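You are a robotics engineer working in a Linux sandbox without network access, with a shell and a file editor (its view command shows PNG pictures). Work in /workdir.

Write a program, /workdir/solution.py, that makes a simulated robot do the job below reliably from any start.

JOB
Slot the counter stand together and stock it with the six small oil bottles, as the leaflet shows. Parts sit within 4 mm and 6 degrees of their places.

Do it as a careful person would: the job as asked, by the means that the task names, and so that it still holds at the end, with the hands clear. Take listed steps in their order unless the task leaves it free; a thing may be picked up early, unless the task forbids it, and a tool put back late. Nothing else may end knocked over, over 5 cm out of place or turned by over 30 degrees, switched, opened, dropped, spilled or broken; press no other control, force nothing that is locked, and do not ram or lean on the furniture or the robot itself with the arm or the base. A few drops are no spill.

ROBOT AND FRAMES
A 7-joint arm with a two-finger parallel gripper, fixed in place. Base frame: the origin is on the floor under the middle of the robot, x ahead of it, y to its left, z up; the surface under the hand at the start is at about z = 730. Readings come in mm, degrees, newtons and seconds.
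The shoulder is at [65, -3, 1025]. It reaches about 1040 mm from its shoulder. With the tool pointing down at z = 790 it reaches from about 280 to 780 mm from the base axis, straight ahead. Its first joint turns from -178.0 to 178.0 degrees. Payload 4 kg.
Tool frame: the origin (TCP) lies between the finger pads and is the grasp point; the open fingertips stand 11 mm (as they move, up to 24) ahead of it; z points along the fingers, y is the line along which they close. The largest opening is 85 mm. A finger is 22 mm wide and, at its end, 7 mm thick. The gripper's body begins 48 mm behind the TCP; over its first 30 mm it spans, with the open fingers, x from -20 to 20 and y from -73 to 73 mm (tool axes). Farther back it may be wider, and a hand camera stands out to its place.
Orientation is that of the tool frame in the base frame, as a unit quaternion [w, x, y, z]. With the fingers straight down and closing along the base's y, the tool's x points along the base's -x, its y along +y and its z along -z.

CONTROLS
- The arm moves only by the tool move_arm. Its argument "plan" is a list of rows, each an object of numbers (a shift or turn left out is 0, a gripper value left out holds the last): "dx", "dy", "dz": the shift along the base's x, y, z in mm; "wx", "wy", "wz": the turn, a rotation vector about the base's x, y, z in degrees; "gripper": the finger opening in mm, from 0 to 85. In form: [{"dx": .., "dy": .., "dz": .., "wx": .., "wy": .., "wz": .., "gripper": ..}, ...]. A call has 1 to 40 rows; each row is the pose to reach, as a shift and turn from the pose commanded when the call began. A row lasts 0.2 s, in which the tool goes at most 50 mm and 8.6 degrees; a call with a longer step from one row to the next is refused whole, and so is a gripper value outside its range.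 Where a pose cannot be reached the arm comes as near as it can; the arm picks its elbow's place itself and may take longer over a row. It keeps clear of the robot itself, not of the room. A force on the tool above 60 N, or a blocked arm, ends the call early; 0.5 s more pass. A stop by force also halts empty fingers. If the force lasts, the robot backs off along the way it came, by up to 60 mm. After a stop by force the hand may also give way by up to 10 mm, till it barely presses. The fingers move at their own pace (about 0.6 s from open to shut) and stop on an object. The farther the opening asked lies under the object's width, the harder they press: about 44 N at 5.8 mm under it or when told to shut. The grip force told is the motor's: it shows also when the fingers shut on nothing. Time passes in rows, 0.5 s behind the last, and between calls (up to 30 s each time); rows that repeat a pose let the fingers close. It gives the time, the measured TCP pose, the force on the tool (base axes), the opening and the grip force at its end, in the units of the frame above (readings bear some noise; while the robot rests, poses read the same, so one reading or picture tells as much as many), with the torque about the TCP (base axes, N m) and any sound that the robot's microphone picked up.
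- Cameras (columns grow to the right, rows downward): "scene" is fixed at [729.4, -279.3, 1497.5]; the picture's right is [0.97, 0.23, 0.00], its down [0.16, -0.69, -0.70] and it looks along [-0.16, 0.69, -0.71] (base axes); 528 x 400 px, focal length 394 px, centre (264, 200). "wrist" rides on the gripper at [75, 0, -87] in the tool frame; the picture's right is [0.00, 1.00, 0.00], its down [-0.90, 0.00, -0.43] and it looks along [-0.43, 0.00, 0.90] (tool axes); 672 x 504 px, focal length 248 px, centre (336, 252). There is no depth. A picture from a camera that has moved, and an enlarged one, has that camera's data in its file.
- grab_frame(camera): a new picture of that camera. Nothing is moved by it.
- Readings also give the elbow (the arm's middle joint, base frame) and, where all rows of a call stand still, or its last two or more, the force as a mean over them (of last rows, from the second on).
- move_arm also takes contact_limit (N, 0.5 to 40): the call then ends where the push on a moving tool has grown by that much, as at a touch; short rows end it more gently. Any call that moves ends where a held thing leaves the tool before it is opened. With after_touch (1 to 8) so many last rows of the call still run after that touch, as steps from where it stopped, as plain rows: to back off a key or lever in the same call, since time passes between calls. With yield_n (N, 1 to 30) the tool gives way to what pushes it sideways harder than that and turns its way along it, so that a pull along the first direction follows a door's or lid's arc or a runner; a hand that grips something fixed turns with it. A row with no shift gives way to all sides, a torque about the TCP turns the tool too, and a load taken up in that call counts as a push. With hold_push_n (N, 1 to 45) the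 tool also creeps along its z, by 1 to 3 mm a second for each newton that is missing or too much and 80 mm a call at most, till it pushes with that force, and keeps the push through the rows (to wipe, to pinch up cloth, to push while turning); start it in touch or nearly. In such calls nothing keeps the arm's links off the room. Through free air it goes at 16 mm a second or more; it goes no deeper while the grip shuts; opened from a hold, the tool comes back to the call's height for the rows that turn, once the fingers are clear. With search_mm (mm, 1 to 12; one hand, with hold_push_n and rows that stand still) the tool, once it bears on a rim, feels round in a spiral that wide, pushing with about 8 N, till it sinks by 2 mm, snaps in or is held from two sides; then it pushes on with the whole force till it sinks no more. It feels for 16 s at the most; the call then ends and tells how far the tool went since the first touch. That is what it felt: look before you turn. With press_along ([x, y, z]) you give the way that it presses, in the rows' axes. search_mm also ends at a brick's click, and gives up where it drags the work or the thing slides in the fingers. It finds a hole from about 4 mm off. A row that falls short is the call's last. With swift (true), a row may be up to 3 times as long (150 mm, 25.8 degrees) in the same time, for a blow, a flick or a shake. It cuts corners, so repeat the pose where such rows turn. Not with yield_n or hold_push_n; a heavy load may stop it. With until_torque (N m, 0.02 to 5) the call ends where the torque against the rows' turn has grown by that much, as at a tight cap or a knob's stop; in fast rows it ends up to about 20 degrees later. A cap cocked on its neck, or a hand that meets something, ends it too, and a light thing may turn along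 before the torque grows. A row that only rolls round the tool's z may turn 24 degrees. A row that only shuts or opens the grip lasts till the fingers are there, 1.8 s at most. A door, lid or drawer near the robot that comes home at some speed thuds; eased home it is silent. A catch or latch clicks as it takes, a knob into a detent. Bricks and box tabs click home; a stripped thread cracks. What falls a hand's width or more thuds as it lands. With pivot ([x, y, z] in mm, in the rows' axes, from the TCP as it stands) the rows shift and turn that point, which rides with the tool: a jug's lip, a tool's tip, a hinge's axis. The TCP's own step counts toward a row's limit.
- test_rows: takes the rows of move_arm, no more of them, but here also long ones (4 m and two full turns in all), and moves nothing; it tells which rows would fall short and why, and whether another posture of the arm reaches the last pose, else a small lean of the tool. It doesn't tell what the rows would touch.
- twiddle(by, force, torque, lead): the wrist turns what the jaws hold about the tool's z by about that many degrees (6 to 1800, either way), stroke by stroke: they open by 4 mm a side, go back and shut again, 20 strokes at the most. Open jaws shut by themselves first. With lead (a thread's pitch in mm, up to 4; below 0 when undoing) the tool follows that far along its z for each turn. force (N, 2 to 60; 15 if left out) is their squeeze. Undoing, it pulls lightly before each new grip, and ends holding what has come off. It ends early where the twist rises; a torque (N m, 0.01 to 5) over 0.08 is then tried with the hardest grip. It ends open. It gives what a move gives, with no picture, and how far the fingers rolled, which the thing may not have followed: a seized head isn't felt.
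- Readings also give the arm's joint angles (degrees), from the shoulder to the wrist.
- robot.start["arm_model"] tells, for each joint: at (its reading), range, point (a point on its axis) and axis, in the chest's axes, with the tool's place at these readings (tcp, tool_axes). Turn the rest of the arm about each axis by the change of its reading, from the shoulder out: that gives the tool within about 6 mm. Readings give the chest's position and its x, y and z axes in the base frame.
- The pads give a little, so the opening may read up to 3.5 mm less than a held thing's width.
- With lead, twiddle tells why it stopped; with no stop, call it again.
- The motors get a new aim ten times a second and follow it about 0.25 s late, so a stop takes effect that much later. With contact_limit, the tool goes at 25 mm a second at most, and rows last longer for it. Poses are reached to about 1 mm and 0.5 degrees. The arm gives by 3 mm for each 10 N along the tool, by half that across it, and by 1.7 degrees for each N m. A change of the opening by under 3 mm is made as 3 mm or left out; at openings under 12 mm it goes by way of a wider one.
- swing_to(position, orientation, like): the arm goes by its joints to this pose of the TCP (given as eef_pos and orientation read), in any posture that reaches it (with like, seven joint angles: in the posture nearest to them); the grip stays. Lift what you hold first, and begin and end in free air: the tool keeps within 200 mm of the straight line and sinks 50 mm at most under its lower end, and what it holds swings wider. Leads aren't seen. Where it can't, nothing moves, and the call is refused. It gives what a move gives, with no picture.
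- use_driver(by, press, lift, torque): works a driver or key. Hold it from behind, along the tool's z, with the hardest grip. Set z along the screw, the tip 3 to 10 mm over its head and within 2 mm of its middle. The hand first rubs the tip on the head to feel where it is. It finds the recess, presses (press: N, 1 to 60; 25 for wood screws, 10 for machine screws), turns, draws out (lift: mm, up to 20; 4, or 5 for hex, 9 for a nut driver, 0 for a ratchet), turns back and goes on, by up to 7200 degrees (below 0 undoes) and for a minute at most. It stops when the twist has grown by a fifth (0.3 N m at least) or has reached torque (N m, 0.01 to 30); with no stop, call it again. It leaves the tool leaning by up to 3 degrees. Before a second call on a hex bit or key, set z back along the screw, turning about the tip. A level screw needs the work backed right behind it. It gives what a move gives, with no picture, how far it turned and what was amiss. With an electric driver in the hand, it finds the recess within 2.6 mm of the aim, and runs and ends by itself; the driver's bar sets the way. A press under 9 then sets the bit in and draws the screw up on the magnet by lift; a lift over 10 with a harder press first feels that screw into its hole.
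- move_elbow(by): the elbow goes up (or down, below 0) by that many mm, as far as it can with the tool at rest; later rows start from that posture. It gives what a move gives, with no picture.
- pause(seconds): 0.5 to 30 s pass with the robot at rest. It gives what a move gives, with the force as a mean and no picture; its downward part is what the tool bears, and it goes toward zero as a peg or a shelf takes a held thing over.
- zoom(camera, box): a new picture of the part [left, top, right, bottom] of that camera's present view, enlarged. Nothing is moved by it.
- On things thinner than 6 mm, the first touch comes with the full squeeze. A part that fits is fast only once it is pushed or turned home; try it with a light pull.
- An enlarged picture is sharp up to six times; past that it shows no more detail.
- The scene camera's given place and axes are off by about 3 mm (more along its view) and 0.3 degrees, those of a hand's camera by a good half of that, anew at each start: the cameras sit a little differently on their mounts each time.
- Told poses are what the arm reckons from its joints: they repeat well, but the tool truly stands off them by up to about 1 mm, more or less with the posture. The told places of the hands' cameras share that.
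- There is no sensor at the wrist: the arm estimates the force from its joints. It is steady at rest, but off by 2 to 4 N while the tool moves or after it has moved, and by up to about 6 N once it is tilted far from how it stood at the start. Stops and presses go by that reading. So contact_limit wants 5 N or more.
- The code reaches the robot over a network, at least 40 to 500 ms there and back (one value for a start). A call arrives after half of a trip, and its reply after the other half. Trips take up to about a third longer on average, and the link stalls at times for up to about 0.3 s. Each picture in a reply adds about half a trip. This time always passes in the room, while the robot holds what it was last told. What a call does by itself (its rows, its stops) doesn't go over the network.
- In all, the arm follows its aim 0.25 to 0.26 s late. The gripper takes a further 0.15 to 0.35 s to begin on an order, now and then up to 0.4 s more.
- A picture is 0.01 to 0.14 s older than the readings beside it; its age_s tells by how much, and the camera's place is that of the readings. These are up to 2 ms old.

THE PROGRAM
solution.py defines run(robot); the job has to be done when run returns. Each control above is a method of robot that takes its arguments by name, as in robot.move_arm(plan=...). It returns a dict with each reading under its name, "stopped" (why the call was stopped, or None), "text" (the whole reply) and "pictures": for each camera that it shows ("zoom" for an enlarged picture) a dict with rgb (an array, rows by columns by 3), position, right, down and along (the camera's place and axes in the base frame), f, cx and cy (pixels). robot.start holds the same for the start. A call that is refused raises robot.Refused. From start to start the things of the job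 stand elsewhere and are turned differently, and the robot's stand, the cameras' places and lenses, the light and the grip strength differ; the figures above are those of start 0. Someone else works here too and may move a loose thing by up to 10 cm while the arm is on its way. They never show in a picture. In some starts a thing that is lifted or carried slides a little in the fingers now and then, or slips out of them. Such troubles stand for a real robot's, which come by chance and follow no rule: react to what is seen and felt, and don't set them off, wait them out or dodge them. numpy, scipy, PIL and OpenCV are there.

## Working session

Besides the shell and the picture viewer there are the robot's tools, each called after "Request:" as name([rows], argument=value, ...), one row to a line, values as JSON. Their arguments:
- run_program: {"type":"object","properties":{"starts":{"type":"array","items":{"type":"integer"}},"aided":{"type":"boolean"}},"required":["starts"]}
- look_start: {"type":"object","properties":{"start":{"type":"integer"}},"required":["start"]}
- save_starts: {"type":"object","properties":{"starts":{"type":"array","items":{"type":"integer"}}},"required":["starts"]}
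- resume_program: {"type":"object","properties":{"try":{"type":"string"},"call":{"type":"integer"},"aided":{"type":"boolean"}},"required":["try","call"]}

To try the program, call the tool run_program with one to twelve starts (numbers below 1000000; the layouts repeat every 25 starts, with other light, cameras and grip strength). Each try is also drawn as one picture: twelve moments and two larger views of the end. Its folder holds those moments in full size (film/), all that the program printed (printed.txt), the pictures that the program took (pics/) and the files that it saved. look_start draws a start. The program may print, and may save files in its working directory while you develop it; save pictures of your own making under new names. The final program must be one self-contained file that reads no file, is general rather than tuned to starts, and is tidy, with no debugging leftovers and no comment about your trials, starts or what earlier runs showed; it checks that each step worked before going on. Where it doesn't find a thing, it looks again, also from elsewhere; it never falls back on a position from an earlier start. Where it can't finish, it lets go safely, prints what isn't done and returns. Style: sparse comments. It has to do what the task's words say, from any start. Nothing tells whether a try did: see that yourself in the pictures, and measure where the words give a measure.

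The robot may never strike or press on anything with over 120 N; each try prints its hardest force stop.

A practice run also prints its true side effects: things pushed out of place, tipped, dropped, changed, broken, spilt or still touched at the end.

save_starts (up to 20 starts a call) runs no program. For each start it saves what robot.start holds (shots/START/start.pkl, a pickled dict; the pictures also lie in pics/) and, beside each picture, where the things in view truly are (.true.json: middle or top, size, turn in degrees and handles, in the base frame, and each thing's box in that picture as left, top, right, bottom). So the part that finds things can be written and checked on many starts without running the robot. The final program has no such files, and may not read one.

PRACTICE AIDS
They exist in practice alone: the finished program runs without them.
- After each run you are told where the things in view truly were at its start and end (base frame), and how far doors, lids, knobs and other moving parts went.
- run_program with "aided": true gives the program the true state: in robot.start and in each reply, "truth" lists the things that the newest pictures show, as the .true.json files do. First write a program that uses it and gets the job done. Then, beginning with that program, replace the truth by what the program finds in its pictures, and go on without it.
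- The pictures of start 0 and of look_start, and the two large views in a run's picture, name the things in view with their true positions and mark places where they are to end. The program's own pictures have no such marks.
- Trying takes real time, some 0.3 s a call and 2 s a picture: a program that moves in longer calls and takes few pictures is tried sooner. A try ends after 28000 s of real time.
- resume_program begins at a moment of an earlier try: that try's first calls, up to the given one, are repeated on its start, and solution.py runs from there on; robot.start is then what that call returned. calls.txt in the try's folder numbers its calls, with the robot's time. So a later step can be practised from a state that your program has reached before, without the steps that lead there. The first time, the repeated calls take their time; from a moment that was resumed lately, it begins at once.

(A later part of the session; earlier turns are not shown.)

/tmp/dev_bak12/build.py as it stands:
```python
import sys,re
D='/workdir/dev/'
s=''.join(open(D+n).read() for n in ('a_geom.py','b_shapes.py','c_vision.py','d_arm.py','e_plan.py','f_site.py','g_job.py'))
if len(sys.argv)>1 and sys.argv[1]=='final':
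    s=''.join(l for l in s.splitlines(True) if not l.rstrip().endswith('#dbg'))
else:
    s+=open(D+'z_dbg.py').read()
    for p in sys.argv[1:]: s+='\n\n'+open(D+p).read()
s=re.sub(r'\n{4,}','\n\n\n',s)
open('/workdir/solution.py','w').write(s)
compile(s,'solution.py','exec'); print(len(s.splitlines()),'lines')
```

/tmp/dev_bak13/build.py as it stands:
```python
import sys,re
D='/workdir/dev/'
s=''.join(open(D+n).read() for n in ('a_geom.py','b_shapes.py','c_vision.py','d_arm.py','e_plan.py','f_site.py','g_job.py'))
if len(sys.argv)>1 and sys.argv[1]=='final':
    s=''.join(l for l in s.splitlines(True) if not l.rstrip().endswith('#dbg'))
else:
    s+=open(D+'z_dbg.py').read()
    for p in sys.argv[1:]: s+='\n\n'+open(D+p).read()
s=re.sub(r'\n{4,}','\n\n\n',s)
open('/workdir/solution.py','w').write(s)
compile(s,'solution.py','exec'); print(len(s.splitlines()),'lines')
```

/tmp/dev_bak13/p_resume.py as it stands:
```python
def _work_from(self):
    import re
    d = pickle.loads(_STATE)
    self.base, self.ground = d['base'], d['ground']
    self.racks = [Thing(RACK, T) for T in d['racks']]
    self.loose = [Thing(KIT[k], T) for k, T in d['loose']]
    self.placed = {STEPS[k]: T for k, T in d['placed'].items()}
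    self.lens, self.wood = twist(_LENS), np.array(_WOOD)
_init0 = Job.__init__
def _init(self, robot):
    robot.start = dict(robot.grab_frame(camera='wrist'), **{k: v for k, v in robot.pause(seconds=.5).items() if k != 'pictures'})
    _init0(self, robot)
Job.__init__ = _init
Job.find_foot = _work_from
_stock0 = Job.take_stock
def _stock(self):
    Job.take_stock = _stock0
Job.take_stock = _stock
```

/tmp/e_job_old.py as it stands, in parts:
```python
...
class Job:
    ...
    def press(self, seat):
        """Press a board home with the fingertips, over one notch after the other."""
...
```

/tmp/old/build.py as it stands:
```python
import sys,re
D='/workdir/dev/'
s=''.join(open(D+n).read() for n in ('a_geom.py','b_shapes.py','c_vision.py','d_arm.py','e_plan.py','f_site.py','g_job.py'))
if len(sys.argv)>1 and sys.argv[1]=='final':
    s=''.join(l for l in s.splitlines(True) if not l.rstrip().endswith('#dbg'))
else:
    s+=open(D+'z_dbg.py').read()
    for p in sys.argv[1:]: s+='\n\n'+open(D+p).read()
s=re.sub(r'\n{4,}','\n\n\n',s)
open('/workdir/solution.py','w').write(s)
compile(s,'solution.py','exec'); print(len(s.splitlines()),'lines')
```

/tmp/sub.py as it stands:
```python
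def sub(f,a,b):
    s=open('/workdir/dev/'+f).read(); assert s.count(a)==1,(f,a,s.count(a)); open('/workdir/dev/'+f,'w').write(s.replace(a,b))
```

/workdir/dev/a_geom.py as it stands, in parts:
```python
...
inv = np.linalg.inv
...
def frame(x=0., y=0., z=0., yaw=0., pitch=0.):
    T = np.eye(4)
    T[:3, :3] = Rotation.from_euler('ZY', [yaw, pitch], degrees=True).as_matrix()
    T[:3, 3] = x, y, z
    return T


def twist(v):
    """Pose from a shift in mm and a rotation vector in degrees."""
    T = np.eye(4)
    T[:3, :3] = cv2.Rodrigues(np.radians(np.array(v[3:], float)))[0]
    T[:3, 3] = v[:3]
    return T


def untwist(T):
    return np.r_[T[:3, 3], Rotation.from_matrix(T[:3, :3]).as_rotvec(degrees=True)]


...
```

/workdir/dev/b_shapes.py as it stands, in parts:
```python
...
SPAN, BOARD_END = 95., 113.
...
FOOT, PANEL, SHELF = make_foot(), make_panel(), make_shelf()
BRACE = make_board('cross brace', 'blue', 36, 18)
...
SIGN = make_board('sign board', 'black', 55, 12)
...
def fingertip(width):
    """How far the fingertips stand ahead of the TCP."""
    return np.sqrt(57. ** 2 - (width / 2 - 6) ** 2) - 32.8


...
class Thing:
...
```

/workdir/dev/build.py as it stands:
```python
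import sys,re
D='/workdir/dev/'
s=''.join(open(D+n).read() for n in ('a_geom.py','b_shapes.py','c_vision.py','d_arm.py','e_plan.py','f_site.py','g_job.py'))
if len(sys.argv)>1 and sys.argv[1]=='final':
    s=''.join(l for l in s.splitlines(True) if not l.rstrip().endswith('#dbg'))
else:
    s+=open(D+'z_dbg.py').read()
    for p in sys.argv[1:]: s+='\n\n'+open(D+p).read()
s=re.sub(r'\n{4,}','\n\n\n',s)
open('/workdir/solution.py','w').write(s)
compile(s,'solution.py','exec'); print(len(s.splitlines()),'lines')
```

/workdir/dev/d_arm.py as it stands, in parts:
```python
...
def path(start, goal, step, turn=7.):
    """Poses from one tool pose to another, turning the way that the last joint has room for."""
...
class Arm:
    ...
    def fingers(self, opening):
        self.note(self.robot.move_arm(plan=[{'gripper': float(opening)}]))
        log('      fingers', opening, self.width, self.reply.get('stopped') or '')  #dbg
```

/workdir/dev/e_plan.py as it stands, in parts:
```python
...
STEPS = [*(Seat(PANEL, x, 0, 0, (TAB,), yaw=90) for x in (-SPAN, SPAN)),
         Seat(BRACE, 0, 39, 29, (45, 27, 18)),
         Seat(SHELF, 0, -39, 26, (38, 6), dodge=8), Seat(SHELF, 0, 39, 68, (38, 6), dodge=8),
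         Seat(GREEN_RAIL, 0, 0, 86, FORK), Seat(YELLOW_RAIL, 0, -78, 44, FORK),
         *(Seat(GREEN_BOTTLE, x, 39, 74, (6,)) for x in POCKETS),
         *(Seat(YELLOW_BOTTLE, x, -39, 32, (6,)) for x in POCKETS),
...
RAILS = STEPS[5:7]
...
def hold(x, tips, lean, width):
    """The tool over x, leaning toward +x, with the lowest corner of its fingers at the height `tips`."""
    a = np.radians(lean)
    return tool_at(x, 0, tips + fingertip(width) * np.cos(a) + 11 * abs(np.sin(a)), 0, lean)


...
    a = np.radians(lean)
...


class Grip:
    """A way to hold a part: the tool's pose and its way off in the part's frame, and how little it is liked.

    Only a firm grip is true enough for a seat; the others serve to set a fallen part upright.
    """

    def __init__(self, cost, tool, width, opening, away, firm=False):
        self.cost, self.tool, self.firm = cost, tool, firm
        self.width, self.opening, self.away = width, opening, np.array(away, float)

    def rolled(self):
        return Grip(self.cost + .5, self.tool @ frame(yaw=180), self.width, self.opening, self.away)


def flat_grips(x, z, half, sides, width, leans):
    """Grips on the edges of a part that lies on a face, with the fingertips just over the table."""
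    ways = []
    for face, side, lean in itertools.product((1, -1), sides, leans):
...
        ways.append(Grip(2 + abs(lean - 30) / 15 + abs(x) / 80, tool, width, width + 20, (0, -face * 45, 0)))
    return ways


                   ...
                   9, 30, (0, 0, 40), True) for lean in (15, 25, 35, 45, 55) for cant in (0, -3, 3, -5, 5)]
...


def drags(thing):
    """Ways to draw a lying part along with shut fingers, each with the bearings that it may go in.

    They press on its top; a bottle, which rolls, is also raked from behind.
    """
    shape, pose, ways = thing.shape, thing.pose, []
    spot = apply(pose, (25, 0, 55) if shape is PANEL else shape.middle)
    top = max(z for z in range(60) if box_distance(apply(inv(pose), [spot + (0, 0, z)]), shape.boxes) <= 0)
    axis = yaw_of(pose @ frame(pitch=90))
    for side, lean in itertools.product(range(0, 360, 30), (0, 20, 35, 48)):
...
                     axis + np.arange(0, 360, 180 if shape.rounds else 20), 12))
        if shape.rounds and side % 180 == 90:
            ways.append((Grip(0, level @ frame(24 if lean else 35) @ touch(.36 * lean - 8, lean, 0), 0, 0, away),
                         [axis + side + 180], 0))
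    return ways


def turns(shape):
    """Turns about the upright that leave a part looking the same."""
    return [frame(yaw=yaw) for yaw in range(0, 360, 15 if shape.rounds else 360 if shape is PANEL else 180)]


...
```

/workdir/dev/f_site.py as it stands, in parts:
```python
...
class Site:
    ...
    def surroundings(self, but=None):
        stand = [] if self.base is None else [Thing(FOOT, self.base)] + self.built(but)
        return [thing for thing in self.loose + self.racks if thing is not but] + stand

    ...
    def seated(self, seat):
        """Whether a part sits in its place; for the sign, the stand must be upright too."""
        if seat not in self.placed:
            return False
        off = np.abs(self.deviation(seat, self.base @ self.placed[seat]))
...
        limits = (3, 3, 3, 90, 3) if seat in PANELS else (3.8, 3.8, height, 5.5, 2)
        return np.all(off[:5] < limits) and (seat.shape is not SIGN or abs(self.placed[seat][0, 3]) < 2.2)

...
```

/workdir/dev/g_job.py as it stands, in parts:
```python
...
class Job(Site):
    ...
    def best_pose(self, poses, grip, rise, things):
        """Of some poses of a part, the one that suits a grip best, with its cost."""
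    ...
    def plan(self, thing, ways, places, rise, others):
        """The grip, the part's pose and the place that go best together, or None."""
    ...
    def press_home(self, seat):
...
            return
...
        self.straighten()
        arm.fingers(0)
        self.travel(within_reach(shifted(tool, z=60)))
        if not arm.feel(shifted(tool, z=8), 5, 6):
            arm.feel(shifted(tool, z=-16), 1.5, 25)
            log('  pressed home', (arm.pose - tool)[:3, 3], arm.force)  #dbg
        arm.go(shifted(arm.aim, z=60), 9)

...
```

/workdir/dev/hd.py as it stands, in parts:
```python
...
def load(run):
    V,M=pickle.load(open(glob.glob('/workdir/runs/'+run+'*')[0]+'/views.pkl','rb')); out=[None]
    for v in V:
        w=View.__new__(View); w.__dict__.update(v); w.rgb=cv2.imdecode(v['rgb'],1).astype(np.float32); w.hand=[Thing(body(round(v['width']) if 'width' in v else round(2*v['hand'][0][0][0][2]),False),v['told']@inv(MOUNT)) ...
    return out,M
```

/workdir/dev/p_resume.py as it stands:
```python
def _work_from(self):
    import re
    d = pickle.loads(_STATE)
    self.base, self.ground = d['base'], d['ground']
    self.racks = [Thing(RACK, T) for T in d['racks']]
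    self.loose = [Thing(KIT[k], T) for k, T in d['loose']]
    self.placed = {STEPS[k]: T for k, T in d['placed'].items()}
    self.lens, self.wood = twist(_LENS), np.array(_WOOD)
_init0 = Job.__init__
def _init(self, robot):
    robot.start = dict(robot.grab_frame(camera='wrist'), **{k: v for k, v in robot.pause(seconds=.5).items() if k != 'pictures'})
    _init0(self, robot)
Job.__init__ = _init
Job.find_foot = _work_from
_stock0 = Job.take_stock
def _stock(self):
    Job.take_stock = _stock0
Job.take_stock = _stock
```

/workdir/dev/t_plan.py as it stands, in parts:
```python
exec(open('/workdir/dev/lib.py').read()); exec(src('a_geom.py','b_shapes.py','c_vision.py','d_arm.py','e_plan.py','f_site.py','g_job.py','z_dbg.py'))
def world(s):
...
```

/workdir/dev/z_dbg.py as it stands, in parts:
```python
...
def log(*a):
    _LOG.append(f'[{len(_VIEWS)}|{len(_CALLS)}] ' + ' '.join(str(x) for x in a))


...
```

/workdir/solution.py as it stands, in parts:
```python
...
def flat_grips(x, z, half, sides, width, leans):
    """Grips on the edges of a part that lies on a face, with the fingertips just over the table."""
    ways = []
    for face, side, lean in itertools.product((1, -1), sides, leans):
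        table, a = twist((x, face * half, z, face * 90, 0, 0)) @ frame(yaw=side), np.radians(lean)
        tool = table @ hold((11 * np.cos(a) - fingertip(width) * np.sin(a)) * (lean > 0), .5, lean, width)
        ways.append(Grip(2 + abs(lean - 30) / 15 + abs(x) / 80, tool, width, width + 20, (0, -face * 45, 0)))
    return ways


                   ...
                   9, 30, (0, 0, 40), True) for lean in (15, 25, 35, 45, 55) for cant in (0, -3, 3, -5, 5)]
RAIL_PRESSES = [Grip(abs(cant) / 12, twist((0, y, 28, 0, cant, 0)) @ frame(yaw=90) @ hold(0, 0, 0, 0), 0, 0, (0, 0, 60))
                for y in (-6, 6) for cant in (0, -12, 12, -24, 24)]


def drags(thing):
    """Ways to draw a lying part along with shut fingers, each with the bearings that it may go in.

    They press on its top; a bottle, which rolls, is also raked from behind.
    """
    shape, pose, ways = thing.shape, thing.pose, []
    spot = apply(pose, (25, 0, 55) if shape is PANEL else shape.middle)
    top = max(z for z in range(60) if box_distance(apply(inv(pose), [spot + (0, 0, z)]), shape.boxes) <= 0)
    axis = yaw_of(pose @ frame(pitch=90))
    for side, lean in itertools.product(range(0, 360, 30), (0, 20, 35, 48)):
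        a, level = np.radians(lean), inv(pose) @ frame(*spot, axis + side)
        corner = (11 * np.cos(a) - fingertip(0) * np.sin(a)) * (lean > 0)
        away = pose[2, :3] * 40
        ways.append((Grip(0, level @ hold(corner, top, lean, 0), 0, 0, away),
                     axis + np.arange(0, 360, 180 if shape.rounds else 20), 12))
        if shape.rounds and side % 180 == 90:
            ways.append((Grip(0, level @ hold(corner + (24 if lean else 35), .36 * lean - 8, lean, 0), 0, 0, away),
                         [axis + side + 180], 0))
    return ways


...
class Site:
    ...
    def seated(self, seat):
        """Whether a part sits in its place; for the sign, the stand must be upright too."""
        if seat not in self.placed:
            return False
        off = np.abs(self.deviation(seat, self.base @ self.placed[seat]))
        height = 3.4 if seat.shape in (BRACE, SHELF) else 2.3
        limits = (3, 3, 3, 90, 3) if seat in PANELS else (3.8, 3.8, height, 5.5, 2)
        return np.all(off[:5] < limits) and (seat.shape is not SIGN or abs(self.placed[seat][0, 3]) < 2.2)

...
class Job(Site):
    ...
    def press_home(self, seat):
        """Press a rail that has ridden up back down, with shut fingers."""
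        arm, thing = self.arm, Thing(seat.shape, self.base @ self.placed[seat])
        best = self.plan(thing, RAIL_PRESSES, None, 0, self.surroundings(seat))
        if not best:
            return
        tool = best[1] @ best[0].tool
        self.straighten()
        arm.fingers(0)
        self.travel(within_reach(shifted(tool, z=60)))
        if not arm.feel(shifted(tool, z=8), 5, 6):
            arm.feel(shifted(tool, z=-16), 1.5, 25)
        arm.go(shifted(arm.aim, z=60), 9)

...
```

```bash
cd /workdir && python - <<'E'
exec(open('/tmp/sub.py').read())
sub('f_site.py',"height = 3.4 if seat.shape in (BRACE, SHELF) else 2.3","height = 2.3 if seat in RAILS or seat.shape is SIGN else 3.4")
sub('e_plan.py','''class Grip:
    """A way to hold''','''def touch(tips, lean, width):
    """The same, with that corner over the origin."""
    a = np.radians(lean)
    return hold((11 * np.cos(a) - fingertip(width) * np.sin(a)) * (lean > 0), tips, lean, width)


class Grip:
    """A way to hold''')
sub('e_plan.py','''        table, a = twist((x, face * half, z, face * 90, 0, 0)) @ frame(yaw=side), np.radians(lean)
        tool = table @ hold((11 * np.cos(a) - fingertip(width) * np.sin(a)) * (lean > 0), .5, lean, width)
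''','''        tool = twist((x, face * half, z, face * 90, 0, 0)) @ frame(yaw=side) @ touch(.5, lean, width)
''')
sub('e_plan.py','''RAIL_PRESSES = [Grip(abs(cant) / 12, twist((0, y, 28, 0, cant, 0)) @ frame(yaw=90) @ hold(0, 0, 0, 0), 0, 0, (0, 0, 60))
                for y in (-6, 6) for cant in (0, -12, 12, -24, 24)]
''','''RAIL_PRESSES = [Grip(lean / 12, frame(SPAN - 4, 0, 28, side) @ touch(0, lean, 0), 0, 0, (0, 0, 60))
                for lean in (0, 12, 24, 36) for side in range(0, 360, 20)]
''')
sub('e_plan.py','''        a, level = np.radians(lean), inv(pose) @ frame(*spot, axis + side)
        corner = (11 * np.cos(a) - fingertip(0) * np.sin(a)) * (lean > 0)
        away = pose[2, :3] * 40
        ways.append((Grip(0, level @ hold(corner, top, lean, 0), 0, 0, away),
''','''        level, away = inv(pose) @ frame(*spot, axis + side), pose[2, :3] * 40
        ways.append((Grip(0, level @ touch(top, lean, 0), 0, 0, away),
''')
sub('e_plan.py','''level @ hold(corner + (24 if lean else 35), .36 * lean - 8, lean, 0), 0, 0, away),''','''level @ frame(24 if lean else 35) @ touch(.36 * lean - 8, lean, 0), 0, 0, away),''')
sub('g_job.py','''        """Press a rail that has ridden up back down, with shut fingers."""
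        arm, thing = self.arm, Thing(seat.shape, self.base @ self.placed[seat])
        best = self.plan(thing, RAIL_PRESSES, None, 0, self.surroundings(seat))
        if not best:
            return
        tool = best[1] @ best[0].tool
''','''        """Press the end of a rail that has ridden up back down, with shut fingers."""
        arm, others = self.arm, self.surroundings(seat)
        pose = max((self.base @ self.placed[seat] @ turn for turn in turns(seat.shape)), key=lambda T: T[2, 0])
        costs = [press.cost + self.best_pose([pose], press, 25, others)[0] for press in RAIL_PRESSES]
        log('  press', min(costs), np.argmin(costs), np.isfinite(costs).sum())  #dbg
        if min(costs) == np.inf:
            return
        tool = pose @ RAIL_PRESSES[np.argmin(costs)].tool
''')
E
sed -n 1,40p dev/t_plan.py | cut -c1-200; grep -n "def make_board" -A14 dev/b_shapes.py;  grep -n "RAIL =\|^SPAN\|^PANEL" -A3 dev/b_shapes.py
```

```text
exec(open('/workdir/dev/lib.py').read()); exec(src('a_geom.py','b_shapes.py','c_vision.py','d_arm.py','e_plan.py','f_site.py','g_job.py','z_dbg.py'))
def world(s):
    d=json.load(open(f'/workdir/shots/{s}/pics/000_scene.true.json'))
    tr=d if isinstance(d,list) else d.get('things',d)
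    it=truth_items(tr); base=[p for m,p in it if m is FOOT][0]
    if [t for t in tr if t['name']=='stand foot'][0]['size'][0]<200: base=base@frame(yaw=90)
    if abs(wrap(yaw_of(base)+90-bearing(base)))>90: base=base@frame(yaw=180)
    job=Job.__new__(Job); job.base=base; job.loose=[Thing(m,p) for m,p in it if m is not FOOT]; job.racks=[]; job.placed={}; job.load=None
    job.tries=collections.Counter(); job.failed=collections.Counter(); job.chance=np.random.default_rng(s)
    for t in job.loose: job.note_rack(t)
    job.ground=cv2.convexHull(np.vstack([t.points() for t in job.surroundings()])[:, :2].astype(np.float32))[:,0]
    for _ in range(20):
        if not workable(job.base,8): job.base=job.base@frame(y=-8)
    return job
def lean(T): return round(np.degrees(np.arccos(-T[2,2])))
if __name__=='__main__':
    rng=np.random.default_rng(0)
    for s in range(12):
        job=world(s); out=[]; t0=time.time()
        for seat in STEPS:
            c=[t for t in job.loose if t.shape is seat.shape]
            if not c: out.append('-'); job.placed[seat]=seat.pose; continue
            th=min(c,key=lambda t: norm(t.middle()-(job.base@seat.pose)[:3,3]))
            try:
                st,g,pose,place=job.choose(th,seat); out.append(f"{st[0]}{lean(g.tool)}/{_LOG[-1].split()[-1]}")
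            except TypeError: out.append('FAIL'+str(blocked(th,UP,job.surroundings(th))))
            job.loose.remove(th); job.placed[seat]=seat.pose
        print(s,len(job.racks),' '.join(out),round(time.time()-t0))
def load_views(run,idx):
    V,M=pickle.load(open(glob.glob('/workdir/runs/'+run+'*')[0]+'/views.pkl','rb')); out=[]
    for i in idx:
        d=V[i-1]; v=View.__new__(View); v.rgb=cv2.imdecode(d['rgb'],1).astype(np.float32); v.index=0
        for k in ('told','pose','f','centre','wood'): setattr(v,k,d[k])
        v.hand=[Thing(body(round(d['width']),False),d['told']@inv(MOUNT))]; out.append(v)
    return out,V[idx[0]-1]['base']
def state(run,call):
    d=pickle.load(open(glob.glob('/workdir/runs/'+run+'*')[0]+'/states.pkl','rb'))[call]
    job=world(0); job.base,job.ground=d['base'],d['ground']; job.racks=[Thing(RACK,T) for T in d['racks']]
    job.loose=[Thing(KIT[k],T) for k,T in d['loose']]; job.placed={STEPS[k]:T for k,T in d['placed'].items()}
    return job
147:def make_board(name, colour, height, notch):
148-    outline = [(-BOARD_END, 0)]
149-    for x in (-SPAN, SPAN):
150-        outline += [(x - 6.6, 0), (x - 5.1, 1.5), (x - 5.1, notch), (x + 5.1, notch), (x + 5.1, 1.5), (x + 6.6, 0)]
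151-    outline += [(BOARD_END, 0), (BOARD_END, height - 3), (BOARD_END - 3, height),
152-                (3 - BOARD_END, height), (-BOARD_END, height - 3)]
153-    return Shape(name, colour, prism(outline, 1, -3, 3), [(-BOARD_END, BOARD_END, -3, 3, 0, height)],
154-                 grid((0, -36, 36, -72, 72, -108, 108), (0,), (height - 3, height - 12)),
155-                 grid((-122, 122), (0,), (height, height - 10)) + grid((-90, 0, 90), (-14, 14), (height + 4,)),
156-                 along_rim(outline, 1, 0, 3), along_rim(outline, 1, 0, -5))
157-
158-
159-def make_shelf():
160-    outline = rectangle(-105, 105, -27, 27)
161-    edges = prism(outline, 2, 6, 12)
114:SPAN, BOARD_END = 95., 113.
115-FOOT_HEIGHT, TAB, CAP = 20., 12., 11.8
116-POCKETS = (-57., 0., 57.)
117-
--
183:GREEN_RAIL = make_board('green rail', 'green', 28, 12)
184:YELLOW_RAIL = make_board('yellow rail', 'yellow', 28, 12)
185-SIGN = make_board('sign board', 'black', 55, 12)
186-BOARDS = (BRACE, SIGN, GREEN_RAIL, YELLOW_RAIL)
187-GREEN_BOTTLE = make_bottle('green bottle', 'green')
```

```bash
cd /workdir && cat > dev/t_press.py <<'E'
import sys
__name__='x'
exec(open('/workdir/dev/t_plan.py').read())
import os
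def test(job,tag):
    out=[]
    for sign in (0,1):
        job.loose=[]; job.placed={s:s.pose for s in (STEPS if sign else STEPS[:-1])}
        for seat in RAILS:
            for turn in turns(seat.shape):
                pose=job.base@seat.pose@turn@twist((0,0,2.5,0,-1.5,0)); others=job.surroundings(seat)
                c=[p.cost+job.best_pose([pose],p,25,others)[0] for p in RAIL_PRESSES]
                k=np.argmin(c)
                out.append(f'{min(c):.1f}/{np.isfinite(c).sum()}/{lean(RAIL_PRESSES[k].tool)}')
    print(tag,' '.join(out),flush=True)
for s in range(int(sys.argv[1]),int(sys.argv[2])):
    if os.path.exists(f'/workdir/shots/{s}'):
        job=world(s); test(job,s)
job=world(0); job.base=frame(512,358,730,-52); t0=time.process_time(); test(job,'118'); print(time.process_time()-t0)
E
nproc; for r in "0 7" "7 13" "13 19" "19 25"; do OMP_NUM_THREADS=1 python dev/t_press.py $r > "/tmp/press_${r// /_}.txt" 2>&1 & done; wait; cat /tmp/press_*.txt
```

```text
2
0 1.2/32/0 1.2/32/0 1.2/35/0 1.2/35/0 2.0/24/0 2.0/24/0 1.2/35/0 1.2/35/0
1 1.3/32/0 1.1/31/0 1.3/36/0 1.1/34/0 1.9/24/0 2.1/24/0 1.3/36/0 1.1/34/0
2 1.2/32/0 1.2/32/0 1.2/34/0 1.2/35/0 2.0/24/0 2.0/24/0 1.2/34/0 1.2/35/0
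3 1.4/33/0 1.1/31/0 1.4/35/0 1.1/32/0 1.8/25/0 2.3/24/0 1.4/35/0 1.1/32/0
4 1.2/30/0 1.6/23/0 1.1/36/0 1.3/27/0 1.9/22/0 1.6/15/0 1.1/36/0 1.3/27/0
5 1.3/32/0 1.1/31/0 1.3/35/0 1.0/33/0 1.9/24/0 2.2/24/0 1.3/35/0 1.0/33/0
6 1.2/32/0 1.2/32/0 1.2/35/0 1.2/34/0 2.0/24/0 2.1/24/0 1.2/35/0 1.2/34/0
118 1.2/32/0 1.2/32/0 1.2/35/0 1.2/35/0 2.0/24/0 2.0/24/0 1.2/35/0 1.2/35/0
3.656608406
13 1.4/31/0 2.3/8/12 1.3/37/0 2.1/8/12 2.0/23/0 2.4/7/12 1.3/37/0 2.1/8/12
14 1.3/32/0 1.1/31/0 1.3/36/0 1.1/33/0 1.9/24/0 2.2/24/0 1.3/36/0 1.1/33/0
15 1.3/32/0 1.5/21/0 1.2/36/0 1.2/24/0 1.9/24/0 1.5/14/0 1.2/36/0 1.2/24/0
16 1.3/33/0 1.1/31/0 1.3/35/0 1.1/31/0 1.9/25/0 2.2/24/0 1.3/35/0 1.1/31/0
17 1.3/32/0 1.4/24/0 1.3/35/0 1.2/27/0 2.0/24/0 1.4/16/0 1.3/35/0 1.2/27/0
118 1.2/32/0 1.2/32/0 1.2/35/0 1.2/35/0 2.0/24/0 2.0/24/0 1.2/35/0 1.2/35/0
4.0548166760000015
118 1.2/32/0 1.2/32/0 1.2/35/0 1.2/35/0 2.0/24/0 2.0/24/0 1.2/35/0 1.2/35/0
4.085109513999999
7 1.3/32/0 1.1/31/0 1.3/36/0 1.1/33/0 1.9/24/0 2.2/24/0 1.3/36/0 1.1/33/0
8 1.4/32/0 1.1/31/0 1.4/36/0 1.1/34/0 1.8/24/0 2.3/24/0 1.4/36/0 1.1/34/0
9 1.2/32/0 1.2/32/0 1.2/36/0 1.2/34/0 2.0/24/0 2.1/24/0 1.2/36/0 1.2/34/0
10 1.3/33/0 1.1/31/0 1.3/35/0 1.1/31/0 1.9/25/0 2.1/24/0 1.3/35/0 1.1/31/0
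11 1.3/32/0 1.1/31/0 1.3/36/0 1.1/33/0 1.9/24/0 2.2/24/0 1.3/36/0 1.1/33/0
12 1.4/31/0 1.1/31/0 1.4/36/0 1.1/34/0 1.8/23/0 2.3/24/0 1.4/36/0 1.1/34/0
118 1.2/32/0 1.2/32/0 1.2/35/0 1.2/35/0 2.0/24/0 2.0/24/0 1.2/35/0 1.2/35/0
3.682799749000001
```

```bash
cd /workdir && cat > /tmp/mk118.py <<'E'
import sys
sys.argv=['x','053_start118']
exec(open('/workdir/dev/t_rep.py').read().split("job.base=frame(512")[0])
base=frame(512,358,730,-52)
st=dict(base=base,ground=np.array([[180,600],[340,340],[540,130],[690,0],[880,200],[700,520],[420,680]],np.float32),racks=[],loose=[],placed={k:s.pose for k,s in enumerate(STEPS)})
st['placed'][5]=STEPS[5].pose@twist((0,0,4,0,2.2,0))
open('/workdir/dev/p_state.py','w').write(f"_STATE={pickle.dumps(st)!r}\n_LENS={[float(v) for v in untwist(job.lens)]}\n_WOOD={[float(v) for v in job.wood]}\n")
E
OMP_NUM_THREADS=1 python /tmp/mk118.py; python dev/build.py p_state.py p_resume.py; sed -n '792,797p' runs/053_start118/calls.txt
```

```text
[-1.63 -0.55  2.78 -0.18 -0.01  0.12] [622.34 442.72 730.  ]
2193 lines
792 1475.7 s pause
793 1475.7 s zoom
794 1477.4 s move_arm
795 1478.5 s pause
796 1478.6 s zoom
797 1480.3 s move_arm
```

Request:
resume_program(try="053_start118", call=793, aided=true)

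```text
start 118: the program ran to its end; ended at 1521 s after 26 calls; force stops 0; side effects: none; picture: runs/054_start118/film.png
truly, at the start (base frame, mm): stand foot middle [624.0, 443.0, 740.0], turned -52.0 degrees; side panel middle [465.0, 540.0, 845.0], turned -41.0 degrees; side panel middle [682.0, 246.0, 845.0], turned -45.0 degrees; cross brace middle [434.0, 568.0, 760.0], turned 49.0 degrees; yellow price rail middle [402.0, 595.0, 756.0], turned 49.0 degrees; green price rail middle [741.0, 187.0, 756.0], turned 45.0 degrees; sign board middle [711.0, 216.0, 769.0], turned 45.0 degrees; bottle shelf middle [358.0, 361.0, 736.0], turned -36.0 degrees; small palm oil bottle middle [459.0, 390.0, 788.0], turned 159.0 degrees; small palm oil bottle middle [303.0, 628.0, 788.0], turned 81.0 degrees; small palm oil bottle middle [196.0, 602.0, 788.0], turned -70.0 degrees; bottle shelf middle [544.0, 156.0, 736.0], turned -44.0 degrees; small coconut oil bottle middle [689.0, 27.0, 788.0], turned -36.0 degrees; small coconut oil bottle middle [755.0, 108.0, 788.0], turned 47.0 degrees; small coconut oil bottle middle [854.0, 200.0, 788.0], turned -123.0 degrees
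truly, at the end (base frame, mm): stand foot middle [512.0, 358.0, 740.0], turned -52.0 degrees; side panel middle [454.0, 432.0, 841.0], turned -52.0 degrees; side panel middle [571.0, 283.0, 841.0], turned -52.0 degrees; cross brace middle [543.0, 382.0, 786.0], turned -52.0 degrees; yellow price rail middle [450.0, 310.0, 797.0], turned 128.0 degrees; green price rail middle [512.0, 357.0, 838.0], turned 128.0 degrees; sign board middle [574.0, 405.0, 947.0], turned 128.0 degrees; bottle shelf middle [481.0, 334.0, 770.0], turned -52.0 degrees; small palm oil bottle middle [446.0, 378.0, 828.0], turned 158.0 degrees; small palm oil bottle middle [480.0, 334.0, 828.0], turned 45.0 degrees; small palm oil bottle middle [516.0, 290.0, 828.0], turned -137.0 degrees; bottle shelf middle [543.0, 382.0, 812.0], turned -52.0 degrees; small coconut oil bottle middle [576.0, 337.0, 870.0], turned -34.0 degrees; small coconut oil bottle middle [507.0, 427.0, 870.0], turned 70.0 degrees; small coconut oil bottle middle [542.0, 381.0, 870.0], turned -100.0 degrees; board holder middle [711.0, 217.0, 742.0], turned -45.0 degrees
[] 14 done
views 4 time 1520.8 cpu 3 MB 135
```

```bash
cd /workdir && grep -n "press\|green rail" runs/054_start118/log.txt | cut -c1-150; python dev/build.py final && awk 'length>120' solution.py | wc -l; cp solution.py /tmp/final_3.py; cp -r dev /tmp/dev_bak14; OMP_NUM_THREADS=1 python - <<'E'
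import numpy as np
A={};B={}
exec(open('/tmp/final_2.py').read(),A); exec(open('/tmp/final_3.py').read(),B)
for a,b in zip(A['KIT'],B['KIT']):
    ga,gb=A['grips'](a),B['grips'](b)
    P=A['frame'](500,200,750,20)@A['twist']((0,0,0,90,0,0))
    da,db=A['drags'](A['Thing'](a,P)),B['drags'](B['Thing'](b,P))
    print(a.name,len(ga)==len(gb) and all(np.allclose(x.tool,y.tool) for x,y in zip(ga,gb)),len(da)==len(db) and all(np.allclose(x[0].tool,y[0].tool) for x,y in zip(da,db)))
E
```

```text
4:[0|5]   press 1.508928539456421 2 29
13:[0|13]   pressed home [ 0.36  0.51 -7.14] [-0.1 -3.  14.2]
22:[1|17]   sits green rail [ 0.62 -0.14 -0.08 -0.54 -0.04  0.05] 0.92 err [0.7 0.6 0.1] tilt 1
41:[4|26]   sits green rail [ 0.41 -0.38  0.68 -0.35 -0.08 -0.03] 0.92 err [ 0.8  1.  -0.7] tilt 1
2027 lines
0
side panel True True
cross brace True True
sign board True True
green rail True True
yellow rail True True
shelf True True
green bottle True True
yellow bottle True True
```

Request:
run_program(starts=[121,122,123,124,125,126])

```text
start 121: the program ran to its end; ended at 1358 s after 594 calls; force stops 0; side effects: none; picture: runs/055_start121/film.png
truly, at the start (base frame, mm): stand foot middle [613.0, 317.0, 740.0], turned 49.0 degrees; side panel middle [415.0, 454.0, 845.0], turned -28.0 degrees; side panel middle [696.0, 183.0, 845.0], turned -47.0 degrees; cross brace middle [378.0, 474.0, 760.0], turned 62.0 degrees; yellow price rail middle [341.0, 494.0, 756.0], turned 62.0 degrees; green price rail middle [753.0, 122.0, 756.0], turned 43.0 degrees; sign board middle [725.0, 153.0, 769.0], turned 43.0 degrees; bottle shelf middle [358.0, 287.0, 736.0], turned -45.0 degrees; small palm oil bottle middle [183.0, 482.0, 788.0], turned -127.0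 degrees; small palm oil bottle middle [497.0, 434.0, 788.0], turned -123.0 degrees; small palm oil bottle middle [504.0, 561.0, 788.0], turned -39.0 degrees; bottle shelf middle [525.0, 107.0, 736.0], turned 143.0 degrees; small coconut oil bottle middle [886.0, 272.0, 788.0], turned 114.0 degrees; small coconut oil bottle middle [886.0, 141.0, 788.0], turned -62.0 degrees; small coconut oil bottle middle [686.0, -15.0, 788.0], turned 115.0 degrees; board holder middle [378.0, 474.0, 742.0], turned -28.0 degrees
truly, at the end (base frame, mm): stand foot middle [613.0, 318.0, 740.0], turned 50.0 degrees; side panel middle [674.0, 390.0, 841.0], turned -130.0 degrees; side panel middle [552.0, 246.0, 841.0], turned -131.0 degrees; cross brace middle [643.0, 293.0, 786.0], turned 50.0 degrees; yellow price rail middle [554.0, 368.0, 796.0], turned 50.0 degrees; green price rail middle [613.0, 318.0, 838.0], turned 50.0 degrees; sign board middle [672.0, 267.0, 947.0], turned 50.0 degrees; bottle shelf middle [583.0, 343.0, 770.0], turned 50.0 degrees; small palm oil bottle middle [547.0, 300.0, 828.0], turned 163.0 degrees; small palm oil bottle middle [620.0, 387.0, 828.0], turned -133.0 degrees; small palm oil bottle middle [583.0, 343.0, 828.0], turned -49.0 degrees; bottle shelf middle [643.0, 293.0, 812.0], turned -130.0 degrees; small coconut oil bottle middle [679.0, 336.0, 870.0], turned 133.0 degrees; small coconut oil bottle middle [643.0, 292.0, 870.0], turned -57.0 degrees; small coconut oil bottle middle [607.0, 250.0, 870.0], turned -150.0 degrees; board holder middle [378.0, 474.0, 742.0], turned -28.0 degrees
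Looking again: the shelf was not gripped

start 122: the program ran to its end; ended at 1268 s after 630 calls; force stops 0; side effects: none; picture: runs/055_start122/film.png
truly, at the start (base frame, mm): stand foot middle [648.0, 302.0, 740.0], turned -46.0 degrees; side panel middle [473.0, 391.0, 845.0], turned -53.0 degrees; side panel middle [724.0, 140.0, 845.0], turned -35.0 degrees; cross brace middle [448.0, 425.0, 760.0], turned 37.0 degrees; yellow price rail middle [422.0, 458.0, 756.0], turned 37.0 degrees; green price rail middle [793.0, 92.0, 756.0], turned 55.0 degrees; sign board middle [758.0, 116.0, 769.0], turned 55.0 degrees; bottle shelf middle [394.0, 228.0, 736.0], turned -41.0 degrees; small palm oil bottle middle [369.0, 614.0, 788.0], turned -107.0 degrees; small palm oil bottle middle [297.0, 442.0, 788.0], turned -86.0 degrees; small palm oil bottle middle [262.0, 577.0, 788.0], turned 92.0 degrees; bottle shelf middle [560.0, 58.0, 736.0], turned -56.0 degrees; small coconut oil bottle middle [849.0, 43.0, 788.0], turned -97.0 degrees; small coconut oil bottle middle [683.0, -60.0, 788.0], turned 145.0 degrees; small coconut oil bottle middle [778.0, -19.0, 788.0], turned 136.0 degrees; board holder middle [448.0, 425.0, 742.0], turned -53.0 degrees
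truly, at the end (base frame, mm): stand foot middle [599.0, 260.0, 740.0], turned -46.0 degrees; side panel middle [533.0, 327.0, 841.0], turned -45.0 degrees; side panel middle [666.0, 192.0, 841.0], turned -46.0 degrees; cross brace middle [627.0, 288.0, 786.0], turned -45.0 degrees; yellow price rail middle [543.0, 205.0, 796.0], turned -45.0 degrees; green price rail middle [599.0, 260.0, 839.0], turned -46.0 degrees; sign board middle [655.0, 314.0, 947.0], turned -46.0 degrees; bottle shelf middle [627.0, 288.0, 812.0], turned -46.0 degrees; small palm oil bottle middle [571.0, 233.0, 828.0], turned -122.0 degrees; small palm oil bottle middle [531.0, 273.0, 828.0], turned -116.0 degrees; small palm oil bottle middle [611.0, 193.0, 828.0], turned 2.0 degrees; bottle shelf middle [571.0, 233.0, 770.0], turned -45.0 degrees; small coconut oil bottle middle [587.0, 328.0, 870.0], turned -52.0 degrees; small coconut oil bottle middle [668.0, 247.0, 870.0], turned 175.0 degrees; small coconut oil bottle middle [627.0, 287.0, 870.0], turned 135.0 degrees; board holder middle [758.0, 116.0, 742.0], turned -35.0 degrees

start 123: the program ran to its end; ended at 1568 s after 762 calls; force stops 0; side effects: none; picture: runs/055_start123/film.png
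truly, at the start (base frame, mm): stand foot middle [542.0, 424.0, 740.0], turned 48.0 degrees; side panel middle [422.0, 527.0, 845.0], turned -34.0 degrees; side panel middle [690.0, 252.0, 845.0], turned -51.0 degrees; cross brace middle [387.0, 550.0, 760.0], turned 56.0 degrees; yellow price rail middle [352.0, 574.0, 756.0], turned 56.0 degrees; green price rail middle [742.0, 186.0, 756.0], turned 39.0 degrees; sign board middle [716.0, 219.0, 769.0], turned 39.0 degrees; bottle shelf middle [345.0, 344.0, 736.0], turned -45.0 degrees; small palm oil bottle middle [372.0, 688.0, 788.0], turned 117.0 degrees; small palm oil bottle middle [277.0, 659.0, 788.0], turned -89.0 degrees; small palm oil bottle middle [196.0, 599.0, 788.0], turned -47.0 degrees; bottle shelf middle [497.0, 168.0, 736.0], turned -46.0 degrees; small coconut oil bottle middle [582.0, 23.0, 788.0], turned 67.0 degrees; small coconut oil bottle middle [869.0, 289.0, 788.0], turned 160.0 degrees; small coconut oil bottle middle [893.0, 211.0, 788.0], turned -20.0 degrees; board holder middle [716.0, 219.0, 742.0], turned -51.0 degrees
truly, at the end (base frame, mm): stand foot middle [520.0, 399.0, 740.0], turned 48.0 degrees; side panel middle [583.0, 469.0, 841.0], turned -132.0 degrees; side panel middle [456.0, 329.0, 841.0], turned -133.0 degrees; cross brace middle [549.0, 373.0, 786.0], turned 48.0 degrees; yellow price rail middle [462.0, 452.0, 796.0], turned 48.0 degrees; green price rail middle [520.0, 399.0, 838.0], turned 47.0 degrees; sign board middle [577.0, 347.0, 946.0], turned 47.0 degrees; bottle shelf middle [491.0, 425.0, 770.0], turned -132.0 degrees; small palm oil bottle middle [529.0, 467.0, 828.0], turned 90.0 degrees; small palm oil bottle middle [490.0, 425.0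, 828.0], turned -131.0 degrees; small palm oil bottle middle [453.0, 383.0, 828.0], turned -119.0 degrees; bottle shelf middle [548.0, 373.0, 812.0], turned 48.0 degrees; small coconut oil bottle middle [548.0, 372.0, 870.0], turned 115.0 degrees; small coconut oil bottle middle [587.0, 414.0, 870.0], turned 178.0 degrees; small coconut oil bottle middle [511.0, 330.0, 870.0], turned -77.0 degrees; board holder middle [388.0, 550.0, 742.0], turned -34.0 degrees
Looking again: a part slipped out of the fingers

start 124: the program ran to its end; ended at 1429 s after 755 calls; force stops 0; side effects: none; picture: runs/055_start124/film.png
truly, at the start (base frame, mm): stand foot middle [610.0, 227.0, 740.0], turned -49.0 degrees; side panel middle [445.0, 328.0, 845.0], turned -41.0 degrees; side panel middle [718.0, 32.0, 845.0], turned -19.0 degrees; cross brace middle [414.0, 356.0, 760.0], turned 49.0 degrees; yellow price rail middle [382.0, 384.0, 756.0], turned 49.0 degrees; green price rail middle [797.0, 5.0, 756.0], turned 71.0 degrees; sign board middle [757.0, 18.0, 769.0], turned 71.0 degrees; bottle shelf middle [295.0, 242.0, 736.0], turned -46.0 degrees; small palm oil bottle middle [434.0, 140.0, 788.0], turned 23.0 degrees; small palm oil bottle middle [322.0, 503.0, 788.0], turned -124.0 degrees; small palm oil bottle middle [482.0, 511.0, 788.0], turned -1.0 degrees; bottle shelf middle [526.0, 20.0, 736.0], turned -46.0 degrees; small coconut oil bottle middle [848.0, -81.0, 788.0], turned 119.0 degrees; small coconut oil bottle middle [713.0, -170.0, 788.0], turned 180.0 degrees; small coconut oil bottle middle [936.0, 189.0, 788.0], turned 70.0 degrees; board holder middle [757.0, 18.0, 742.0], turned -19.0 degrees
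truly, at the end (base frame, mm): stand foot middle [608.0, 227.0, 740.0], turned -48.0 degrees; side panel middle [544.0, 298.0, 841.0], turned -48.0 degrees; side panel middle [671.0, 157.0, 841.0], turned -48.0 degrees; cross brace middle [637.0, 254.0, 786.0], turned -48.0 degrees; yellow price rail middle [550.0, 176.0, 796.0], turned -48.0 degrees; green price rail middle [607.0, 228.0, 838.0], turned -48.0 degrees; sign board middle [665.0, 280.0, 947.0], turned -48.0 degrees; bottle shelf middle [637.0, 254.0, 812.0], turned 132.0 degrees; small palm oil bottle middle [541.0, 244.0, 828.0], turned 35.0 degrees; small palm oil bottle middle [618.0, 159.0, 828.0], turned 144.0 degrees; small palm oil bottle middle [579.0, 201.0, 828.0], turned -49.0 degrees; bottle shelf middle [579.0, 202.0, 770.0], turned -48.0 degrees; small coconut oil bottle middle [636.0, 254.0, 870.0], turned 115.0 degrees; small coconut oil bottle middle [674.0, 211.0, 870.0], turned -153.0 degrees; small coconut oil bottle middle [599.0, 297.0, 870.0], turned -32.0 degrees; board holder middle [756.0, 19.0, 742.0], turned -19.0 degrees
Looking again: the green bottle is not in its place
Looking again: the green bottle was not gripped

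start 125: the program ran to its end; ended at 1470 s after 687 calls; force stops 0; side effects: none; picture: runs/055_start125/film.png
truly, at the start (base frame, mm): stand foot middle [587.0, 397.0, 740.0], turned -54.0 degrees; side panel middle [444.0, 526.0, 845.0], turned -34.0 degrees; side panel middle [686.0, 240.0, 845.0], turned -55.0 degrees; cross brace middle [410.0, 549.0, 760.0], turned 56.0 degrees; yellow price rail middle [375.0, 573.0, 756.0], turned 56.0 degrees; green price rail middle [734.0, 171.0, 756.0], turned 35.0 degrees; sign board middle [710.0, 206.0, 769.0], turned 35.0 degrees; bottle shelf middle [330.0, 312.0, 736.0], turned -54.0 degrees; small palm oil bottle middle [219.0, 440.0, 788.0], turned 34.0 degrees; small palm oil bottle middle [343.0, 675.0, 788.0], turned 120.0 degrees; small palm oil bottle middle [278.0, 570.0, 788.0], turned 38.0 degrees; bottle shelf middle [520.0, 136.0, 736.0], turned -40.0 degrees; small coconut oil bottle middle [715.0, 55.0, 788.0], turned -65.0 degrees; small coconut oil bottle middle [880.0, 211.0, 788.0], turned 133.0 degrees; small coconut oil bottle middle [614.0, 17.0, 788.0], turned -113.0 degrees; board holder middle [410.0, 549.0, 742.0], turned -34.0 degrees
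truly, at the end (base frame, mm): stand foot middle [511.0, 354.0, 740.0], turned -54.0 degrees; side panel middle [454.0, 430.0, 842.0], turned -54.0 degrees; side panel middle [568.0, 277.0, 842.0], turned -53.0 degrees; cross brace middle [542.0, 377.0, 786.0], turned 127.0 degrees; yellow price rail middle [448.0, 307.0, 797.0], turned -53.0 degrees; green price rail middle [511.0, 354.0, 838.0], turned 127.0 degrees; sign board middle [574.0, 399.0, 947.0], turned 127.0 degrees; bottle shelf middle [479.0, 331.0, 770.0], turned -53.0 degrees; small palm oil bottle middle [445.0, 377.0, 828.0], turned -4.0 degrees; small palm oil bottle middle [514.0, 285.0, 828.0], turned 37.0 degrees; small palm oil bottle middle [480.0, 330.0, 828.0], turned -15.0 degrees; bottle shelf middle [542.0, 377.0, 812.0], turned -54.0 degrees; small coconut oil bottle middle [542.0, 376.0, 870.0], turned -28.0 degrees; small coconut oil bottle middle [576.0, 331.0, 870.0], turned 111.0 degrees; small coconut oil bottle middle [508.0, 423.0, 870.0], turned -62.0 degrees; board holder middle [710.0, 206.0, 742.0], turned -55.0 degrees
Looking again: the stand is not where it was

start 126: the program ran to its end; ended at 1083 s after 572 calls; force stops 0; side effects: none; picture: runs/055_start126/film.png
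truly, at the start (base frame, mm): stand foot middle [508.0, 387.0, 740.0], turned -37.0 degrees; side panel middle [395.0, 527.0, 845.0], turned -41.0 degrees; side panel middle [611.0, 246.0, 845.0], turned -45.0 degrees; cross brace middle [364.0, 554.0, 760.0], turned 49.0 degrees; yellow price rail middle [332.0, 582.0, 756.0], turned 49.0 degrees; green price rail middle [670.0, 187.0, 756.0], turned 45.0 degrees; sign board middle [641.0, 216.0, 769.0], turned 45.0 degrees; bottle shelf middle [219.0, 414.0, 736.0], turned -44.0 degrees; small palm oil bottle middle [249.0, 728.0, 788.0], turned -92.0 degrees; small palm oil bottle middle [204.0, 584.0, 788.0], turned -141.0 degrees; small palm oil bottle middle [429.0, 725.0, 788.0], turned 40.0 degrees; bottle shelf middle [432.0, 228.0, 736.0], turned -45.0 degrees; small coconut oil bottle middle [667.0, 77.0, 788.0], turned 178.0 degrees; small coconut oil bottle middle [752.0, 141.0, 788.0], turned -125.0 degrees; small coconut oil bottle middle [811.0, 351.0, 788.0], turned 85.0 degrees; board holder middle [364.0, 554.0, 742.0], turned -41.0 degrees
truly, at the end (base frame, mm): stand foot middle [507.0, 387.0, 740.0], turned -37.0 degrees; side panel middle [431.0, 444.0, 841.0], turned -37.0 degrees; side panel middle [583.0, 330.0, 841.0], turned -37.0 degrees; cross brace middle [531.0, 418.0, 786.0], turned -37.0 degrees; yellow price rail middle [460.0, 325.0, 796.0], turned -37.0 degrees; green price rail middle [507.0, 387.0, 838.0], turned -37.0 degrees; sign board middle [554.0, 450.0, 947.0], turned -37.0 degrees; bottle shelf middle [531.0, 418.0, 812.0], turned 143.0 degrees; small palm oil bottle middle [529.0, 322.0, 828.0], turned -129.0 degrees; small palm oil bottle middle [438.0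, 392.0, 828.0], turned -163.0 degrees; small palm oil bottle middle [483.0, 357.0, 828.0], turned 33.0 degrees; bottle shelf middle [484.0, 356.0, 770.0], turned -37.0 degrees; small coconut oil bottle middle [576.0, 384.0, 870.0], turned -160.0 degrees; small coconut oil bottle middle [531.0, 418.0, 870.0], turned -87.0 degrees; small coconut oil bottle middle [484.0, 453.0, 870.0], turned 108.0 degrees; board holder middle [640.0, 217.0, 742.0], turned -45.0 degrees
```

```bash
cd /workdir && cat > dev/sheet.py <<'E'
import sys,glob
from PIL import Image, ImageDraw
run,n,W=sys.argv[1],int(sys.argv[2]),int(sys.argv[3]); H=W*3//4
ids=sys.argv[4:]
m=Image.new('RGB',(W*n,H*((len(ids)+n-1)//n)))
for k,i in enumerate(ids):
    r,i=i.split(':') if ':' in i else (run,i)
    f=glob.glob('/workdir/runs/%s/pics/%03d_[zw]*.png'%(r,int(i)))[0]
    im=Image.open(f).convert('RGB').resize((W,H)); ImageDraw.Draw(im).text((4,4),r[-3:]+' '+i,fill='magenta')
    m.paste(im,(k%n*W,k//n*H))
m.save('/tmp/m.png')
E
for r in 053_start119 055_start121 055_start124; do echo $r; ls runs/$r/pics | grep png | sed 's/_zoom.png/z/; s/_wrist.png/W/' | tr '\n' ' '; echo; done
```

```text
053_start119
000_scene.png 000W 008W 012W 017z 021z 025z 029z 033z 037W 041W 045W 049W 053W 057W 061W 064W 068W 078z 083z 084z 091z 092z 093W 105z 114z 119z 120z 126z 127z 128W 140z 149z 154z 155z 162z 163z 164W 184z 192W 202z 207W 218z 227z 238W 241W 245W 248W 251W 255W 258W 261W 264W 268z 271z 274z 283z 287z 288z 294z 295z 296W 309z 318z 322z 323z 331z 332z 333W 346z 354z 358z 359z 365z 367z 368W 380z 389z 393z 394z 400z 401z 402W 415z 424z 428z 434z 435W 444z 453z 457z 463z 464W 474z 482z 486z 492z 493W 503z 511z 515z 521z 522W 532z 540z 544z 550z 551W 561z 569z 573z 579z 580W 590z 598z 602z 603z 609z 610z 611W 628z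 631z 634z 637z 
055_start121
000_scene.png 000W 008W 012W 016z 020z 024z 028z 032z 036W 040W 044W 048W 051W 056W 060W 063W 067W 077z 082z 083z 090z 091z 092W 104z 113z 118z 119z 126z 127z 128W 139z 149z 153z 154z 161z 162z 163W 183z 191W 201z 206W 214z 223z 227z 228z 235z 236z 237W 250z 259z 263z 264z 273W 276W 279W 282W 286W 289W 292W 296W 299W 303z 306z 309z 316z 319z 323z 326z 334z 338z 339z 346z 347z 348W 361z 369z 373z 374z 381z 382z 383W 396z 404z 408z 409z 415z 416z 417W 430z 439z 443z 449z 450W 459z 468z 472z 478z 479W 489z 497z 501z 507z 508W 518z 526z 530z 536z 537W 547z 555z 559z 565z 566W 576z 584z 588z 594z 595W 605z 613z 617z 618z 624z 625z 626W 640z 643z 646z 649z 
055_start124
000_scene.png 000W 008W 012W 017z 021z 025z 028z 032z 036W 039W 043W 047W 050W 055W 059W 062W 066W 076z 081z 082z 088z 089z 090W 102z 112z 116z 117z 124z 125z 126W 137z 147z 151z 152z 159z 160z 161W 181z 189W 198z 207z 211z 212z 219z 220z 221W 234z 242W 257z 260z 269z 273z 274z 281z 282z 283W 297z 304W 320z 324W 335z 344z 348z 349z 355z 356z 357W 370z 379z 383z 384z 390z 391z 392W 405z 414z 418z 424z 425W 434z 441W 444W 447W 450W 453W 456W 459W 463W 466W 469z 472z 475z 478z 481z 484z 488z 496z 506W 509W 513W 516W 519W 522W 525W 528W 531W 534z 538z 541z 544z 547z 550z 553z 560z 563z 566z 569z 578z 582z 589z 602z 606z 612z 613W 622z 631z 635z 641z 642W 651z 659z 664z 670z 671W 680z 688z 692z 698z 699W 709z 717z 721z 727z 728W 738z 746z 750z 756z 757W 766z 775z 779z 780z 786z 787z 788W 801z 804z 807z 810z 
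```

```bash
cd /workdir && python dev/sheet.py 055_start124 4 360 053_start119:227 053_start119:283 055_start121:263 055_start121:264 418 424 434 475 484 496 560 569 578 582 602 606; python - <<'E'
import json
for r,i in (('053_start119',227),('053_start119',283),('055_start121',259),('055_start121',263),('055_start121',334),('055_start121',338)):
    print(r,i,json.load(open(f'/workdir/runs/{r}/pics/{i}_zoom.json'))['position'])
E
```

```text
053_start119 227 [448.6, 43.5, 898.2]
053_start119 283 [485.2, 91.2, 889.3]
055_start121 259 [576.6, 66.6, 897.6]
055_start121 263 [577.2, 67.8, 847.7]
055_start121 334 [521.2, 109.3, 889.8]
055_start121 338 [522.0, 109.9, 839.3]
```

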